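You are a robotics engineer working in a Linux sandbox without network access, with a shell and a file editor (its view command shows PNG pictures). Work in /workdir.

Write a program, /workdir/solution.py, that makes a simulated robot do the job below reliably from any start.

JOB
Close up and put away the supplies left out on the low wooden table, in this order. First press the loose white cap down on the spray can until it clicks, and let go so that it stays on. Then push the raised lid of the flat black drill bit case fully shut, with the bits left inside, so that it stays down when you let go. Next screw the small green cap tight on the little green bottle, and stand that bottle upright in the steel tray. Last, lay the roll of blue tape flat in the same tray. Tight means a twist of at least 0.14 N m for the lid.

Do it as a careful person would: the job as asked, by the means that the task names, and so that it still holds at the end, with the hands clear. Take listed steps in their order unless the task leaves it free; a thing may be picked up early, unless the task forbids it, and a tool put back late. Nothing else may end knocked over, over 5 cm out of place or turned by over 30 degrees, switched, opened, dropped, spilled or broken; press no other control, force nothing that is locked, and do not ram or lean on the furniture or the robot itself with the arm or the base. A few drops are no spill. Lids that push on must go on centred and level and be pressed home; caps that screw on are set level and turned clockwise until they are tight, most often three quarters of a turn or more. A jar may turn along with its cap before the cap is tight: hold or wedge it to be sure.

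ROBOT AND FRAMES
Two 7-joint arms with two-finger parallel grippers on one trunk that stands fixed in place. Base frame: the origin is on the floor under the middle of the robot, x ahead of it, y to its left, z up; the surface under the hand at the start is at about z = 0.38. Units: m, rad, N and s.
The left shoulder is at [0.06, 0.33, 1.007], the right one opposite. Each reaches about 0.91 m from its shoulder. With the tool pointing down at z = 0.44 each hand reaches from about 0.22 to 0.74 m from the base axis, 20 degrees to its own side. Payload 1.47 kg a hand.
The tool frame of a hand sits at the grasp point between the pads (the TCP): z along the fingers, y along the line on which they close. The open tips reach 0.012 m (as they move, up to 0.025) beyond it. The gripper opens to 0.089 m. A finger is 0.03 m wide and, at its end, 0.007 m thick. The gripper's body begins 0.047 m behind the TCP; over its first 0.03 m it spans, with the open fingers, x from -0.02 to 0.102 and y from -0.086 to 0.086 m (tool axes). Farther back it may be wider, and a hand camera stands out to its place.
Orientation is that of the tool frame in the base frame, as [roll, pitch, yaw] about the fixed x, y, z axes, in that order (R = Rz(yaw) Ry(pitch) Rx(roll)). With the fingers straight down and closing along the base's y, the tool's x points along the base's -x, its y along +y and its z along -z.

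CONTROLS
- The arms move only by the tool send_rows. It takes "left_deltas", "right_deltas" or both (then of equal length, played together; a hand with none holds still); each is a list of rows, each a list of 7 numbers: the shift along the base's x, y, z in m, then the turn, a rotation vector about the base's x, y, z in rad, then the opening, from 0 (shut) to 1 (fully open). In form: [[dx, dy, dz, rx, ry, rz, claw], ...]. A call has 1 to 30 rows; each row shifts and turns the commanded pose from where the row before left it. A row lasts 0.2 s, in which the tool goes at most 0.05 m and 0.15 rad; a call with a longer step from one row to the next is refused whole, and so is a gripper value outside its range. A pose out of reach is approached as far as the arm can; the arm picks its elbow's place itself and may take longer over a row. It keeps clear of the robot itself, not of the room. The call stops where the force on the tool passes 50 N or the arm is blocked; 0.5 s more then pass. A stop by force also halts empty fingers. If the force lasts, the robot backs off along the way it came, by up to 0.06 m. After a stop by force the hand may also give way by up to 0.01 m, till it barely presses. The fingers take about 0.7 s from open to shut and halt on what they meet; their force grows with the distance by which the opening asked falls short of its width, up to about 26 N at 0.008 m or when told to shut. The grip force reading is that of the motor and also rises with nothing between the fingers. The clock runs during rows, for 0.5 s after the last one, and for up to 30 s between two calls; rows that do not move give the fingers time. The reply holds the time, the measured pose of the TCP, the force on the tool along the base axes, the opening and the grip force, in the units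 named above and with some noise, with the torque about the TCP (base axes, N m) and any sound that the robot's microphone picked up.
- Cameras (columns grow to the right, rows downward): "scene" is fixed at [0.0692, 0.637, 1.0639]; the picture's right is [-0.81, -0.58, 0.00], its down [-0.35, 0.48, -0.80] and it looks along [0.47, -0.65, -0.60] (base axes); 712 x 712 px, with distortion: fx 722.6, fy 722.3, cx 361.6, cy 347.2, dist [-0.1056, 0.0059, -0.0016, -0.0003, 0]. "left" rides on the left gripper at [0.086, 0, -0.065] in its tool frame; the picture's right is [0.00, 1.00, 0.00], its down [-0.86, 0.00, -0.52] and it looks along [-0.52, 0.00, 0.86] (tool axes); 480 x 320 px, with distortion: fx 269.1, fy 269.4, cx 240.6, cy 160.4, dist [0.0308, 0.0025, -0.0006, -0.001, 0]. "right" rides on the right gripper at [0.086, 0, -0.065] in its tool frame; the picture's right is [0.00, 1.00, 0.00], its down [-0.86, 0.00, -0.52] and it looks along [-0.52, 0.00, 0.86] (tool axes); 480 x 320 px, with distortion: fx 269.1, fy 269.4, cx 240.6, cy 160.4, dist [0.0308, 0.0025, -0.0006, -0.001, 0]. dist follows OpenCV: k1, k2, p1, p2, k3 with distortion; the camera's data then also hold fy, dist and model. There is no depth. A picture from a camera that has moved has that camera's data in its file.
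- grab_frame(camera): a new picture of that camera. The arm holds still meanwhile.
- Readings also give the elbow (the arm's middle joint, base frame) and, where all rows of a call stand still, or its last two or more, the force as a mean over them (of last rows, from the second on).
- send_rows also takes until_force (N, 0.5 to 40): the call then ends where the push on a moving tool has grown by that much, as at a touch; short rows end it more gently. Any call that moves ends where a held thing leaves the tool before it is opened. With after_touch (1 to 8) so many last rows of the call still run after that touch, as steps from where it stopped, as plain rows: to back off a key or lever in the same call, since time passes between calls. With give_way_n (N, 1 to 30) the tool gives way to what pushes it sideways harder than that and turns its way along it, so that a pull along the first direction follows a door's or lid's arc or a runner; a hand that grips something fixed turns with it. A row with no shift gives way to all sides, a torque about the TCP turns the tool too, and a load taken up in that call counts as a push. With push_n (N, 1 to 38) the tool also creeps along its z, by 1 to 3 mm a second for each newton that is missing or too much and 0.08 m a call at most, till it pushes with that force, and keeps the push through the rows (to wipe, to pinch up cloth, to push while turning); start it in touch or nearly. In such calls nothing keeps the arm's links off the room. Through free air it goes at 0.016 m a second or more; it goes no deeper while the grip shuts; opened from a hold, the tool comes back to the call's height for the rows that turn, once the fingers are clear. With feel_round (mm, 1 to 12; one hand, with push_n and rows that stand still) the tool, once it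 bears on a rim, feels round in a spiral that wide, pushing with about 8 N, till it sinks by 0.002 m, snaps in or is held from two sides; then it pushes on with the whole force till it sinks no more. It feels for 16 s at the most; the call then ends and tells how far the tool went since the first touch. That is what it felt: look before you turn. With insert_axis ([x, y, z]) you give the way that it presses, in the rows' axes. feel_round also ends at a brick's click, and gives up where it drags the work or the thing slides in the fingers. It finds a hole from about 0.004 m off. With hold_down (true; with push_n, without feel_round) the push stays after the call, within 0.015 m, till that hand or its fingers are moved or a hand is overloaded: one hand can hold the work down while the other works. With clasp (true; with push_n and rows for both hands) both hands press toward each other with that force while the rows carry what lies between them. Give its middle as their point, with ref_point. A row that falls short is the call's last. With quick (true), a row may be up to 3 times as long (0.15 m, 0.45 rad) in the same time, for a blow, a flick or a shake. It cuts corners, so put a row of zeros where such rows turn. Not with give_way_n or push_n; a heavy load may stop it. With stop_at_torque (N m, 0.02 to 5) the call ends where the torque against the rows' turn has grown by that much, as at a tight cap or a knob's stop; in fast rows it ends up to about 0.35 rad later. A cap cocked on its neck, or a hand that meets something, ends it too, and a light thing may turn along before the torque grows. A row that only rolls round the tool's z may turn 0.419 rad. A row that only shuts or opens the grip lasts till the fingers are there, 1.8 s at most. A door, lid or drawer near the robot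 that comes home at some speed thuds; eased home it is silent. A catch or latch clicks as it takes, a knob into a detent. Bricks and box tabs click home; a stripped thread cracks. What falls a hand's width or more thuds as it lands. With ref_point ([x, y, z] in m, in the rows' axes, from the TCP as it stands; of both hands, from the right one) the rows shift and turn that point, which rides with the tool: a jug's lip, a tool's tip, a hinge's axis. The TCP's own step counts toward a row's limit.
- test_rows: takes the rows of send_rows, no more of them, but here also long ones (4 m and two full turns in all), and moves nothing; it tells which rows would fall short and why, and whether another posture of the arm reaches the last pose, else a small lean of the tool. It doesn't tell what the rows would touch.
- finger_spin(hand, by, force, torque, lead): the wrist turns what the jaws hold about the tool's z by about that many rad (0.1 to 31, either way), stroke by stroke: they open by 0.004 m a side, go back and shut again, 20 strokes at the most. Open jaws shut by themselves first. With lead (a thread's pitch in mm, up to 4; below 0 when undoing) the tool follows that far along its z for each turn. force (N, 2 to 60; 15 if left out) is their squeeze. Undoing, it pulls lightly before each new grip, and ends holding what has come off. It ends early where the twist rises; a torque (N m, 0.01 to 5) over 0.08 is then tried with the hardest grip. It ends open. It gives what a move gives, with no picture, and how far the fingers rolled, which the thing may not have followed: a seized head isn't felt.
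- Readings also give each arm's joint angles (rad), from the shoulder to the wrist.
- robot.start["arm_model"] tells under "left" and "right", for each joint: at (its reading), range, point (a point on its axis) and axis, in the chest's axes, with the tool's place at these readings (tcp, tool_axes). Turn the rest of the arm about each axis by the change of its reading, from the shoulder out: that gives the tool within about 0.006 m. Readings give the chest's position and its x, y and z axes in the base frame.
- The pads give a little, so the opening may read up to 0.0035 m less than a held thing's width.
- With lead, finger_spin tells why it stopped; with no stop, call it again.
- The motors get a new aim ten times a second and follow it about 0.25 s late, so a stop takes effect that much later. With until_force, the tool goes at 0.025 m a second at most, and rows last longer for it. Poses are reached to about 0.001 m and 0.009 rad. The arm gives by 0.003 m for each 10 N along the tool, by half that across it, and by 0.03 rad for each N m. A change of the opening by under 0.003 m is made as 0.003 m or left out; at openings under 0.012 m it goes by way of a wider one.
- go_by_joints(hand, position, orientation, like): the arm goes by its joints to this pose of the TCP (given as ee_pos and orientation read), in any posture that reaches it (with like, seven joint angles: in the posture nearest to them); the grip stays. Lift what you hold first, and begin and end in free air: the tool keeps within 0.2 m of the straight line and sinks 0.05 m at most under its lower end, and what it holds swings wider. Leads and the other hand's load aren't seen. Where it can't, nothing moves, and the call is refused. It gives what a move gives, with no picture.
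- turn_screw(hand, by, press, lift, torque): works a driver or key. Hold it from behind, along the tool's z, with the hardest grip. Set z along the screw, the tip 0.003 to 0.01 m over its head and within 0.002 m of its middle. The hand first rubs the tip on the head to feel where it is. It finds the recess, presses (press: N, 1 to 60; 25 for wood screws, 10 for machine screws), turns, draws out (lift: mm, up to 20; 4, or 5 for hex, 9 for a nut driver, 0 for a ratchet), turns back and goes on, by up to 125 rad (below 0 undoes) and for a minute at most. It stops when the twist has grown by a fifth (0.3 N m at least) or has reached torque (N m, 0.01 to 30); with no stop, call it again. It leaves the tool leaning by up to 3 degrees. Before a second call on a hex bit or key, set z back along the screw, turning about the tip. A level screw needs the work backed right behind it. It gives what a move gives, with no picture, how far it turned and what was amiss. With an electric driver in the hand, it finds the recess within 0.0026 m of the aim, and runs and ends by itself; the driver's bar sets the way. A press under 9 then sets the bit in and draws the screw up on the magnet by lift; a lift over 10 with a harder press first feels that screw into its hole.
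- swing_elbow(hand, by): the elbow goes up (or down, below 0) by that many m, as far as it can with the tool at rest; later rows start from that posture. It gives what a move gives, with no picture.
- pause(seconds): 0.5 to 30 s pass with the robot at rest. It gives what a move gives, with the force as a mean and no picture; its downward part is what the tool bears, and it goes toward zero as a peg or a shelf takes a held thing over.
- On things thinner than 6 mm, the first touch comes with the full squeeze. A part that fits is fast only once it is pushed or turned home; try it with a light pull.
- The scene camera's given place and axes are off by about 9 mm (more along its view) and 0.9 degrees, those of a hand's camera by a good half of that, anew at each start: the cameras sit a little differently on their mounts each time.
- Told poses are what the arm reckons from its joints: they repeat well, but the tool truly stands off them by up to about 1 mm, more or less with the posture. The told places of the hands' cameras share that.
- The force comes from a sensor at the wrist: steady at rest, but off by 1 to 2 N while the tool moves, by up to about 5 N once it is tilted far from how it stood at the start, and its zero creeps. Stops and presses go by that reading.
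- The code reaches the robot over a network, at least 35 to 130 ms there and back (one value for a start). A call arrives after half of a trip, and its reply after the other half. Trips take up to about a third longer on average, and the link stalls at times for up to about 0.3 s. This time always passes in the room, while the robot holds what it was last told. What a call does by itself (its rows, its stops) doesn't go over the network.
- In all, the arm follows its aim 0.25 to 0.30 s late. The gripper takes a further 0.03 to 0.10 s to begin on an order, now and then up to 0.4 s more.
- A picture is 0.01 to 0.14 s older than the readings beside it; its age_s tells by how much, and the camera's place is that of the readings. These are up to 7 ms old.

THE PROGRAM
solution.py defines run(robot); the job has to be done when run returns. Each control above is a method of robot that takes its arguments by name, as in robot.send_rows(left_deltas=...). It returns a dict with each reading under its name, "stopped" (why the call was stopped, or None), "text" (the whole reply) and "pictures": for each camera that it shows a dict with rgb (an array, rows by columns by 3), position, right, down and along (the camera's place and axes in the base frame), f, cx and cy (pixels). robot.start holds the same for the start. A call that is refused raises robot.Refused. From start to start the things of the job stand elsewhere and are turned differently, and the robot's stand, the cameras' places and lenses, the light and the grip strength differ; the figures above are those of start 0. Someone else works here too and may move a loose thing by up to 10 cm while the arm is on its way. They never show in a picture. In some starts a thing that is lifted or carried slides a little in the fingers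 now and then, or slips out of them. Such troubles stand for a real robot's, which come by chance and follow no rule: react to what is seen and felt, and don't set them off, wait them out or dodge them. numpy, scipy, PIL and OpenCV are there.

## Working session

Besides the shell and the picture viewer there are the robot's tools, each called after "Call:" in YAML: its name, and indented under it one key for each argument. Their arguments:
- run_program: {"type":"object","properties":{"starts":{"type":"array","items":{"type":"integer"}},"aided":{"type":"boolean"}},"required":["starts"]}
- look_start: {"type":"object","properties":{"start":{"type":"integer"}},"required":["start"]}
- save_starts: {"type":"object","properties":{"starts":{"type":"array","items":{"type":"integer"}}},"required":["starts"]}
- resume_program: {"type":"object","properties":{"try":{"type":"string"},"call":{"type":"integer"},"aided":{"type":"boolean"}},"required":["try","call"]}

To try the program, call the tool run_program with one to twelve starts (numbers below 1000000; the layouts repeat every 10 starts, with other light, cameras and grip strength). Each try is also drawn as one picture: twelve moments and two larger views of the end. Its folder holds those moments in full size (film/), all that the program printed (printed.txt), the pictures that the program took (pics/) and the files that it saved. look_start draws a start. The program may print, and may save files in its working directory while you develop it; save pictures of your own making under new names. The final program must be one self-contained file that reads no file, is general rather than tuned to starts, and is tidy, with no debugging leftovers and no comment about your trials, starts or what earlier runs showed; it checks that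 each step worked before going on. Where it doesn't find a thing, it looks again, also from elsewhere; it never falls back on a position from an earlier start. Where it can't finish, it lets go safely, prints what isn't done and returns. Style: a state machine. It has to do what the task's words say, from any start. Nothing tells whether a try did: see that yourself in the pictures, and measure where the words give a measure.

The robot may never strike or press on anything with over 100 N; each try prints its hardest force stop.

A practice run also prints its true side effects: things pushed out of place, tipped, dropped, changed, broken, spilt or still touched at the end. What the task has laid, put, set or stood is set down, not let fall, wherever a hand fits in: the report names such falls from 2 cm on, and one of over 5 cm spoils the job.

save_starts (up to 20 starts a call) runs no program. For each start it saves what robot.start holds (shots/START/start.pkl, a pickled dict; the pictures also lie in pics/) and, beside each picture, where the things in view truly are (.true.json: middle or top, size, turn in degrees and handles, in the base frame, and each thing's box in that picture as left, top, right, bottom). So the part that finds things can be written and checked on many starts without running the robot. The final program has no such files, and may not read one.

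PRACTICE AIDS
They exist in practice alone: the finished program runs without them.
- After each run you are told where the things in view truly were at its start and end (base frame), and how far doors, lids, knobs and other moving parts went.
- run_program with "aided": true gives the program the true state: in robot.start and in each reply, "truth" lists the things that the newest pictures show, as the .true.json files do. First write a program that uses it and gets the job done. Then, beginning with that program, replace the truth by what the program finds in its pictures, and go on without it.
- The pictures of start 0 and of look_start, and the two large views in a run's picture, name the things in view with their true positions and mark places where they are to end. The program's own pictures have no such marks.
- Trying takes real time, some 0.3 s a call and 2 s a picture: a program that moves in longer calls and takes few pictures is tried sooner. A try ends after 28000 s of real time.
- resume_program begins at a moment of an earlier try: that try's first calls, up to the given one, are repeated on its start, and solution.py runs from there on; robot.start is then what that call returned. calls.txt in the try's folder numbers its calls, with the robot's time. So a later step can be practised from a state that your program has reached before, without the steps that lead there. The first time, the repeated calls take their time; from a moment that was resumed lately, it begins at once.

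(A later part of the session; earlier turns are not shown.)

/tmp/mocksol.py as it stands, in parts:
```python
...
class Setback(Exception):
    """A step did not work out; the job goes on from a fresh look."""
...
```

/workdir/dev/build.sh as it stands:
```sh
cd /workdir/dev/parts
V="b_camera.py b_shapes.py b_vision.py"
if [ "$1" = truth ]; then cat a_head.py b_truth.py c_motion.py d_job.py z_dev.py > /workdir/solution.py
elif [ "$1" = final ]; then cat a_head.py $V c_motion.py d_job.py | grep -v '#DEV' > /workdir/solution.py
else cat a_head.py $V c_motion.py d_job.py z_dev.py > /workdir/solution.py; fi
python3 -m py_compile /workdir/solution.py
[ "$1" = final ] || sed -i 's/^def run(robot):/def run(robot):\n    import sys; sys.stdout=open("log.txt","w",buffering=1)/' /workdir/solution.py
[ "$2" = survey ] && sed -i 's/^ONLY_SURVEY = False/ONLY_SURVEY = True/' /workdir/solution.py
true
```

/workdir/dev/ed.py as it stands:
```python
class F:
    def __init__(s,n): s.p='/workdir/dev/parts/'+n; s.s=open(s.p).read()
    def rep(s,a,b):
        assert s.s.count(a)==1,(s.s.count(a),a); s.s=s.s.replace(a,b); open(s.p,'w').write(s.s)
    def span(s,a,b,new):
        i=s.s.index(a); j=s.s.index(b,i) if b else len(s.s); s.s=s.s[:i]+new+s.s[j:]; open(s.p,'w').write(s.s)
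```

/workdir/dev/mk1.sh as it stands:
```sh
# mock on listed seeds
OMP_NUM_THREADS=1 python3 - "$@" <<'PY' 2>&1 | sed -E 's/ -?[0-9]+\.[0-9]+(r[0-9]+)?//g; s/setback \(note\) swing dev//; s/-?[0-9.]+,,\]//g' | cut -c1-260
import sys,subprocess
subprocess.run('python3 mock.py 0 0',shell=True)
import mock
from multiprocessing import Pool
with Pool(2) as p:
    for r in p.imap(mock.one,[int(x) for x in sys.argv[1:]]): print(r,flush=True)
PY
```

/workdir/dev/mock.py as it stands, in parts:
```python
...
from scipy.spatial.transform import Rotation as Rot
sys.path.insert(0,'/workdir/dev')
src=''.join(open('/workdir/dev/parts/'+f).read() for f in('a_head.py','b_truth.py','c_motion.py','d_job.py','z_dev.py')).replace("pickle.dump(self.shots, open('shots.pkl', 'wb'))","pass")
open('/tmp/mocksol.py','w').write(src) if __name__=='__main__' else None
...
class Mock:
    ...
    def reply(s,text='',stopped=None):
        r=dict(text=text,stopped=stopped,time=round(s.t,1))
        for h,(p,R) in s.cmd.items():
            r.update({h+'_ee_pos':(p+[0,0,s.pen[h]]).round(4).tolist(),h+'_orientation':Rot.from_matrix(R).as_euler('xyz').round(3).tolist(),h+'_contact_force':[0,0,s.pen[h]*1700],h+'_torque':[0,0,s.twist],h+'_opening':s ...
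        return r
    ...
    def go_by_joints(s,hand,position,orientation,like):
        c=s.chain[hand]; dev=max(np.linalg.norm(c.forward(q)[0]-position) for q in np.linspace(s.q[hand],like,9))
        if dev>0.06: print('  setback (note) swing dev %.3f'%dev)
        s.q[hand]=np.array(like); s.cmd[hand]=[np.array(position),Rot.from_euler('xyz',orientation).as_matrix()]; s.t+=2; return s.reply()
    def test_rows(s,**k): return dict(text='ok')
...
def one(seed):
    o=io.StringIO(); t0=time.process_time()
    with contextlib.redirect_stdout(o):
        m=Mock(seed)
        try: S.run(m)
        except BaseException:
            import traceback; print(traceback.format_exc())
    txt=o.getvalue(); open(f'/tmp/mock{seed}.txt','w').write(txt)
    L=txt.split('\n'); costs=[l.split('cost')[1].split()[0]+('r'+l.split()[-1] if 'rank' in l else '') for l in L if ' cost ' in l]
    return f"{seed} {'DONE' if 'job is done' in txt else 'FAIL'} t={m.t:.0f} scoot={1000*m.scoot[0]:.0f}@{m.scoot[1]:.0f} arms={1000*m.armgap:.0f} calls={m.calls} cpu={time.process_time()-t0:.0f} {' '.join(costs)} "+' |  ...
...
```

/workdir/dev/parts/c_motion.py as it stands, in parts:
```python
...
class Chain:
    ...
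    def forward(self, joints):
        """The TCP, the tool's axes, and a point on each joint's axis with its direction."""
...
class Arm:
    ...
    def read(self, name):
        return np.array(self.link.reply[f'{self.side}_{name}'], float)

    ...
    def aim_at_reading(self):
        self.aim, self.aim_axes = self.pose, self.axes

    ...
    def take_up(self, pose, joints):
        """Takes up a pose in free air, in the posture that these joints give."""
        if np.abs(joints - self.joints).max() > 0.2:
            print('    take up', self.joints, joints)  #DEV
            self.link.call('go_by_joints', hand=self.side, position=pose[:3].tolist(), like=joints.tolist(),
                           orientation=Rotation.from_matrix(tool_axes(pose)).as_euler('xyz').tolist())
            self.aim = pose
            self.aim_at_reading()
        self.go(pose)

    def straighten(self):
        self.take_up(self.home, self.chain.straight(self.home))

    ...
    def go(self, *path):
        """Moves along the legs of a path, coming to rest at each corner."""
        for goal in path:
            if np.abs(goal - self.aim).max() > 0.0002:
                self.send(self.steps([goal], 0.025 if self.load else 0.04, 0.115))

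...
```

View /workdir/pics/m0.png

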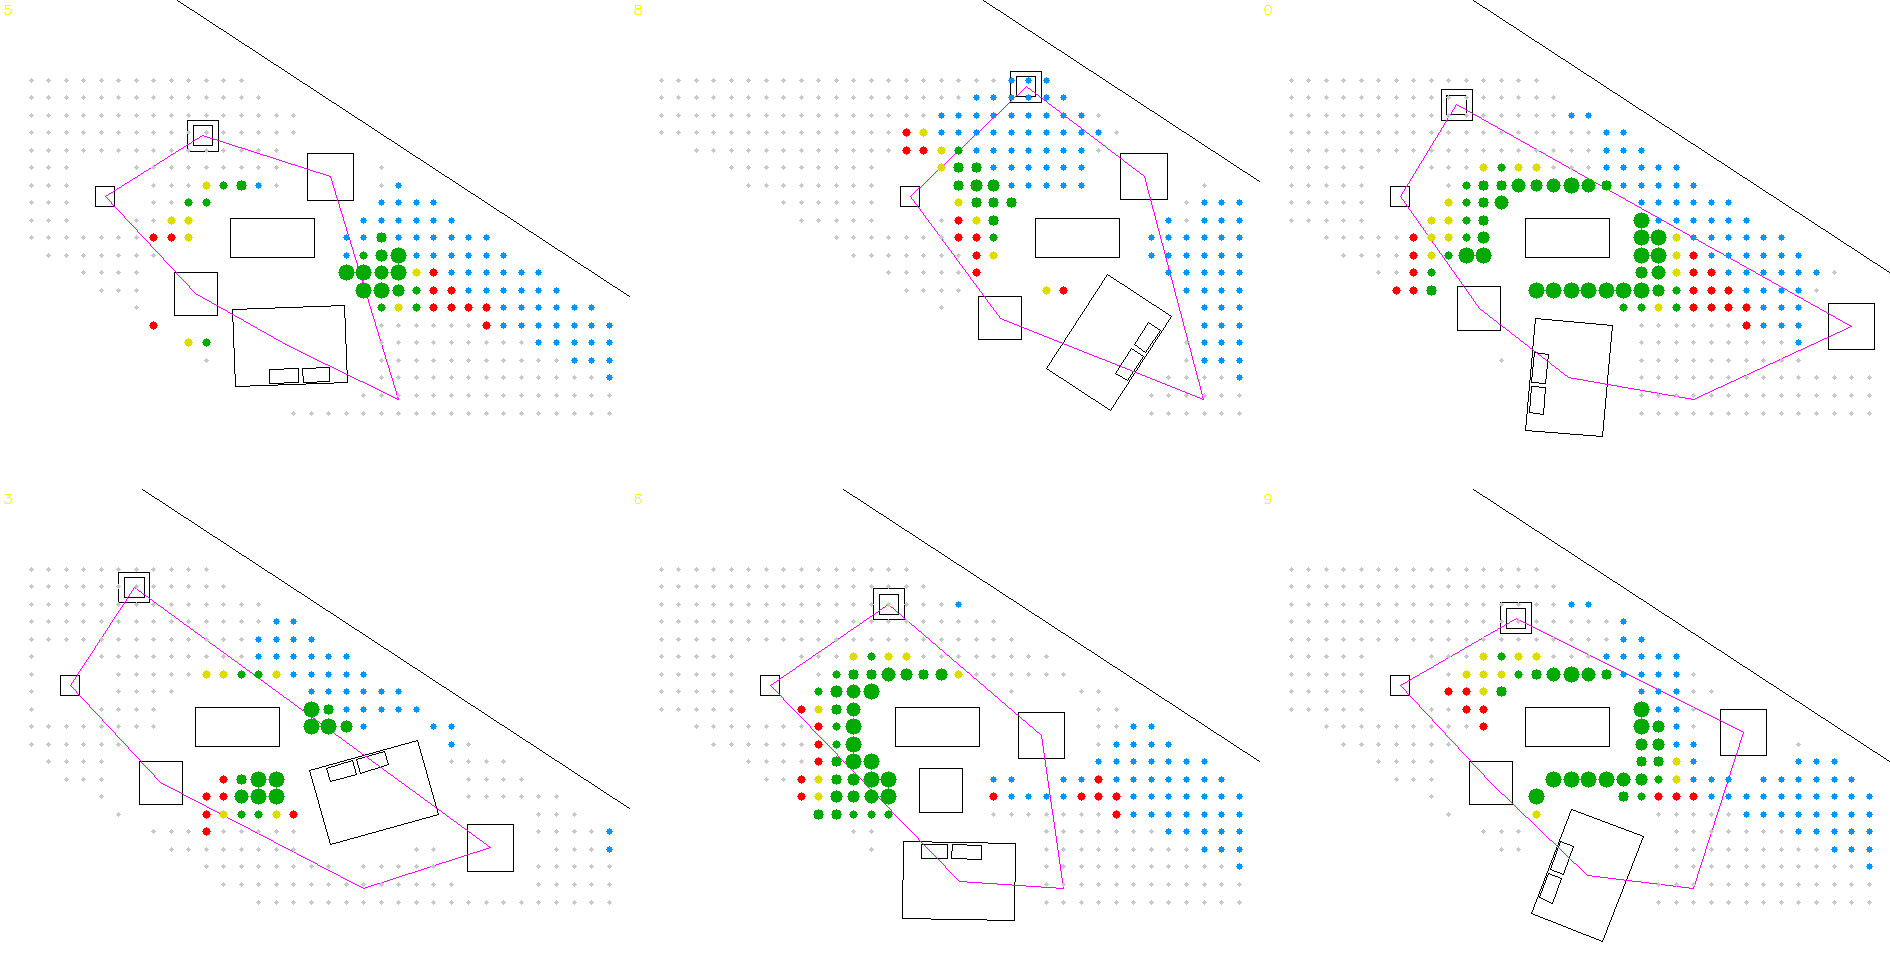

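```bash
cd /workdir/dev; cat > /tmp/e1.py <<'EOF'
import sys; sys.path.insert(0,'/workdir/dev')
from ed import F
f=F('c_motion.py')
f.rep('''            self.aim = pose
            self.aim_at_reading()
        self.go(pose)
''','''            self.aim = pose
            self.aim_at_reading()
            if self.link.reply['stopped']:
                raise Setback(f'the {self.side} arm did not get through: {self.link.reply["stopped"]}')
        self.go(pose)
''')
s=open('/workdir/dev/mock.py').read()
a=s.index("        c=s.chain[hand]; dev="); b=s.index("        s.q[hand]=np.array(like)")
s=s[:a]+'''        c=s.chain[hand]; P=np.array([c.forward(q)[0] for q in np.linspace(s.q[hand],like,15)]); line=np.linspace(P[0],P[-1],40)
        dev=np.linalg.norm(P[:,None]-line,axis=-1).min(1).max(); sink=min(P[0,2],P[-1,2])-P[:,2].min(); print('  BYJ %.3f %.3f'%(dev,sink))
        assert np.linalg.norm(P[-1]-position)<.003 and np.abs(c.forward(np.array(like))[1]-Rot.from_euler('xyz',orientation).as_matrix()).max()<.01
        if dev>0.19 or sink>0.045: print('  setback (note) joints dev %.3f sink %.3f'%(dev,sink))
'''+s[b:]
s=s.replace("""costs=[l.split('cost')[1].split()[0]+('r'+l.split()[-1] if 'rank' in l else '') for l in L if ' cost ' in l]""","costs=[]")
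open('/workdir/dev/mock.py','w').write(s)
EOF
python3 /tmp/e1.py; sh mk1.sh 0 1 2 3 4 5 6 7 8 9;  for k in 0 1 2 3 4 5 6 7 8 9; do grep BYJ /tmp/mock$k.txt | sort | tail -3 | tr '\n' ' '; echo; done; grep -A26 "^hold bottle" /tmp/mock8.txt | cut -c1-150; sh build.sh vision
```

```text
0 DONE t=306 scoot=102@123 arms=46 calls=187 cpu=13  
1 DONE t=310 scoot=126@116 arms=37 calls=185 cpu=12  
2 DONE t=302 scoot=140@119 arms=42 calls=183 cpu=11  
3 DONE t=318 scoot=173@154 arms=68 calls=191 cpu=15  
4 DONE t=322 scoot=139@135 arms=42 calls=196 cpu=13  
5 DONE t=323 scoot=162@135 arms=42 calls=186 cpu=13  
6 DONE t=305 scoot=97@180 arms=55 calls=184 cpu=12  
7 DONE t=319 scoot=166@125 arms=46 calls=195 cpu=11  
8 DONE t=301 scoot=60@181 arms=35 calls=185 cpu=13  
9 DONE t=304 scoot=137@151 arms=38 calls=185 cpu=13  
  BYJ 0.029 0.017   BYJ 0.049 0.000   BYJ 0.049 0.000 
  BYJ 0.032 0.018   BYJ 0.061 0.000   BYJ 0.062 0.000 
  BYJ 0.029 0.016   BYJ 0.037 0.000   BYJ 0.037 0.000 
  BYJ 0.039 0.021   BYJ 0.048 0.000   BYJ 0.049 0.000 
  BYJ 0.030 0.017   BYJ 0.049 0.000   BYJ 0.049 0.000 
  BYJ 0.029 0.016   BYJ 0.039 0.000   BYJ 0.039 0.000 
  BYJ 0.034 0.019   BYJ 0.062 0.000   BYJ 0.062 0.000 
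  BYJ 0.035 0.019   BYJ 0.053 0.000   BYJ 0.055 0.000 
  BYJ 0.046 0.026   BYJ 0.052 0.000   BYJ 0.053 0.000 
  BYJ 0.035 0.019   BYJ 0.063 0.000   BYJ 0.063 0.000 
hold bottle
    l 122.6 [0.39, 0.1259, 0.78] yaw -0.00 tilt 0.00 F [0, 0, 0] Tz 0 o 0.028 q [0.2, 0.1, 0.4, 2.5, -0.1, 0.5, -2.5] 
    l 124.1 [0.42, 0.0259, 0.76] yaw -0.15 tilt 0.20 F [0, 0, 0] Tz 0 o 0.028 q [0.3, 0.5, 0.4, 2.1, -0.1, 0.8, -2.5] 
    r 125.4 [0.42, -0.36, 0.7599] yaw -0.63 tilt 0.20 F [0, 0, 0] Tz 0 o 0.0888 q [-0.7, 0.2, 0.6, 2.5, -0.0, 0.6, -2.6] 
    l 126.9 [0.39, 0.1259, 0.78] yaw -0.00 tilt 0.00 F [0, 0, 0] Tz 0 o 0.028 q [0.2, 0.1, 0.4, 2.5, -0.1, 0.5, -2.5] 
    hold [ 0.4651 -0.0852  0.38    0.2436  0.87  ] cost 12.65 rank 8 [ 1.1  0.6 -0.4  2.4 -2.8  0.4  0.2]
    take up [-0.715  0.218  0.572  2.489 -0.038  0.646 -2.62 ] [ 1.0924  0.5915 -0.4     2.3547 -2.781   0.3663  0.2007]
  BYJ 0.052 0.000
    r 128.9 [0.4271, -0.0947, 0.6757] yaw 0.24 tilt 0.67 F [0, 0, 0] Tz 0 o 0.0888 q [1.1, 0.6, -0.4, 2.4, -2.8, 0.4, 0.2] 
    r 129.6 [0.427, -0.0946, 0.6758] yaw 0.24 tilt 0.67 F [0, 0, 0] Tz 0 o 0.0888 q [1.1, 0.6, -0.4, 2.4, -2.8, 0.4, 0.2] 
    r 130.5 [0.427, -0.0946, 0.5958] yaw 0.24 tilt 0.62 F [0, 0, 0] Tz 0 o 0.0888 q [1.0, 0.8, -0.3, 2.2, -2.8, 0.4, 0.3] 
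    truth green cap [np.float64(0.39077461029669885), np.float64(0.12575726835177634), np.float64(0.7595000000000001)] tilt 0
    r 131.4 [0.427, -0.0946, 0.5358] yaw 0.24 tilt 0.72 F [0, 0, 0] Tz 0 o 0.0888 q [1.0, 1.1, -0.2, 2.1, -2.8, 0.7, 0.3] 
    r 136.1 [0.4561, -0.0874, 0.4558] yaw 0.24 tilt 0.87 F [0, 0, 0] Tz 0 o 0.0888 q [1.0, 1.4, -0.2, 1.9, -2.7, 0.8, 0.3] 
    r 136.8 [0.4561, -0.0874, 0.4558] yaw 0.24 tilt 0.87 F [0, 0, np.float64(1.887379141862766e-13)] Tz 0 o 0.044 q [1.0, 1.4, -0.2, 1.9, -2.7, 0.8, 0
    l 142.1 [0.494, 0.1152, 0.676] yaw 2.71 tilt 0.00 F [0, 0, 0] Tz 0 o 0.028 q [0.6, 0.6, -0.2, 2.1, 0.3, 0.4, -0.2] 
    l 143.8 [0.52, 0.1126, 0.65] yaw -2.90 tilt 0.00 F [0, 0, 0] Tz 0 o 0.028 q [0.7, 0.8, -0.3, 2.0, 0.5, 0.4, 0.4] 
    take up [ 0.741  0.772 -0.269  2.01   0.474  0.419  0.352] [ 0.0421  0.7983  0.3655  1.9966 -0.6193  0.4569  1.1158]
  BYJ 0.027 0.019
    l 145.8 [0.52, 0.1126, 0.65] yaw -2.90 tilt 0.00 F [0, 0, 0] Tz 0 o 0.028 q [0.0, 0.8, 0.4, 2.0, -0.6, 0.5, 1.1] 
    l 146.5 [0.52, 0.1125, 0.65] yaw -2.90 tilt 0.00 F [0, 0, 0] Tz 0 o 0.028 q [0.0, 0.8, 0.4, 2.0, -0.6, 0.5, 1.1] 
    take up [ 0.042  0.798  0.366  1.997 -0.619  0.456  1.115] [-0.5033  1.1948  1.      1.9204 -1.3536  0.93    1.4769]
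  BYJ 0.046 0.026
    l 148.5 [0.52, 0.1126, 0.65] yaw -2.90 tilt 0.00 F [0, 0, 0] Tz 0 o 0.028 q [-0.5, 1.2, 1.0, 1.9, -1.4, 0.9, 1.5] 
    l 149.2 [0.52, 0.1125, 0.65] yaw -2.90 tilt 0.00 F [0, 0, 0] Tz 0 o 0.028 q [-0.5, 1.2, 1.0, 1.9, -1.4, 0.9, 1.5] 
seat green cap
    try left cost 0.00 [ 0.4651 -0.0852  0.5265  2.9852  0.    ]
```

```bash
cd /workdir; ls; ls dev dev/parts; wc -l solution.py dev/parts/*.py; cat dev/build.sh; cat dev/sum.sh
```

```text
__pycache__
dev
pics
runs
shots
solution.py
start0
dev:
__pycache__
build.sh
ds.py
ed.py
emu.py
geo.py
hold_map.py
kin.py
lay.py
lib.py
log.sh
mk.sh
mk1.sh
mock.py
mont.py
parts
rp.py
see.sh
showhold.py
stats.py
sum.sh
t1.py
t10.py
t11.py
t12.py
t13.py
t14.py
t15.py
t16.py
t17.py
t18.py
t2.py
t20.py
t21.py
t22.py
t23.py
t24.py
t25.py
t3.py
t4.py
t5.py
t6.py
t7.py
t8.py
t9.py
v0.py
v1.py
v10.py
v11.py
v12.py
v13.py
v14.py
v15.py
v16.py
v17.py
v18.py
v19.py
v2.py
v20.py
v21.py
v22.py
v23.py
v24.py
v25.py
v3.py
v4.py
v5.py
v6.py
v7.py
v8.py
v9.py
vs.py
wd.py

dev/parts:
a_head.py
b_camera.py
b_shapes.py
b_truth.py
b_vision.py
c_motion.py
d_job.py
z_dev.py
  1856 solution.py
   100 dev/parts/a_head.py
   146 dev/parts/b_camera.py
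   179 dev/parts/b_shapes.py
    58 dev/parts/b_truth.py
   186 dev/parts/b_vision.py
   466 dev/parts/c_motion.py
   751 dev/parts/d_job.py
    27 dev/parts/z_dev.py
  3769 total
cd /workdir/dev/parts
V="b_camera.py b_shapes.py b_vision.py"
if [ "$1" = truth ]; then cat a_head.py b_truth.py c_motion.py d_job.py z_dev.py > /workdir/solution.py
elif [ "$1" = final ]; then cat a_head.py $V c_motion.py d_job.py | grep -v '#DEV' > /workdir/solution.py
else cat a_head.py $V c_motion.py d_job.py z_dev.py > /workdir/solution.py; fi
python3 -m py_compile /workdir/solution.py
[ "$1" = final ] || sed -i 's/^def run(robot):/def run(robot):\n    import sys; sys.stdout=open("log.txt","w",buffering=1)/' /workdir/solution.py
[ "$2" = survey ] && sed -i 's/^ONLY_SURVEY = False/ONLY_SURVEY = True/' /workdir/solution.py
true
for d in /workdir/runs/$1_start*; do echo "== $(basename $d)"; grep -n "setback\|not done\|MOVED\|is done\|unseen\|leant\|FALLEN\|height off" $d/log.txt | cut -c1-220; done
```

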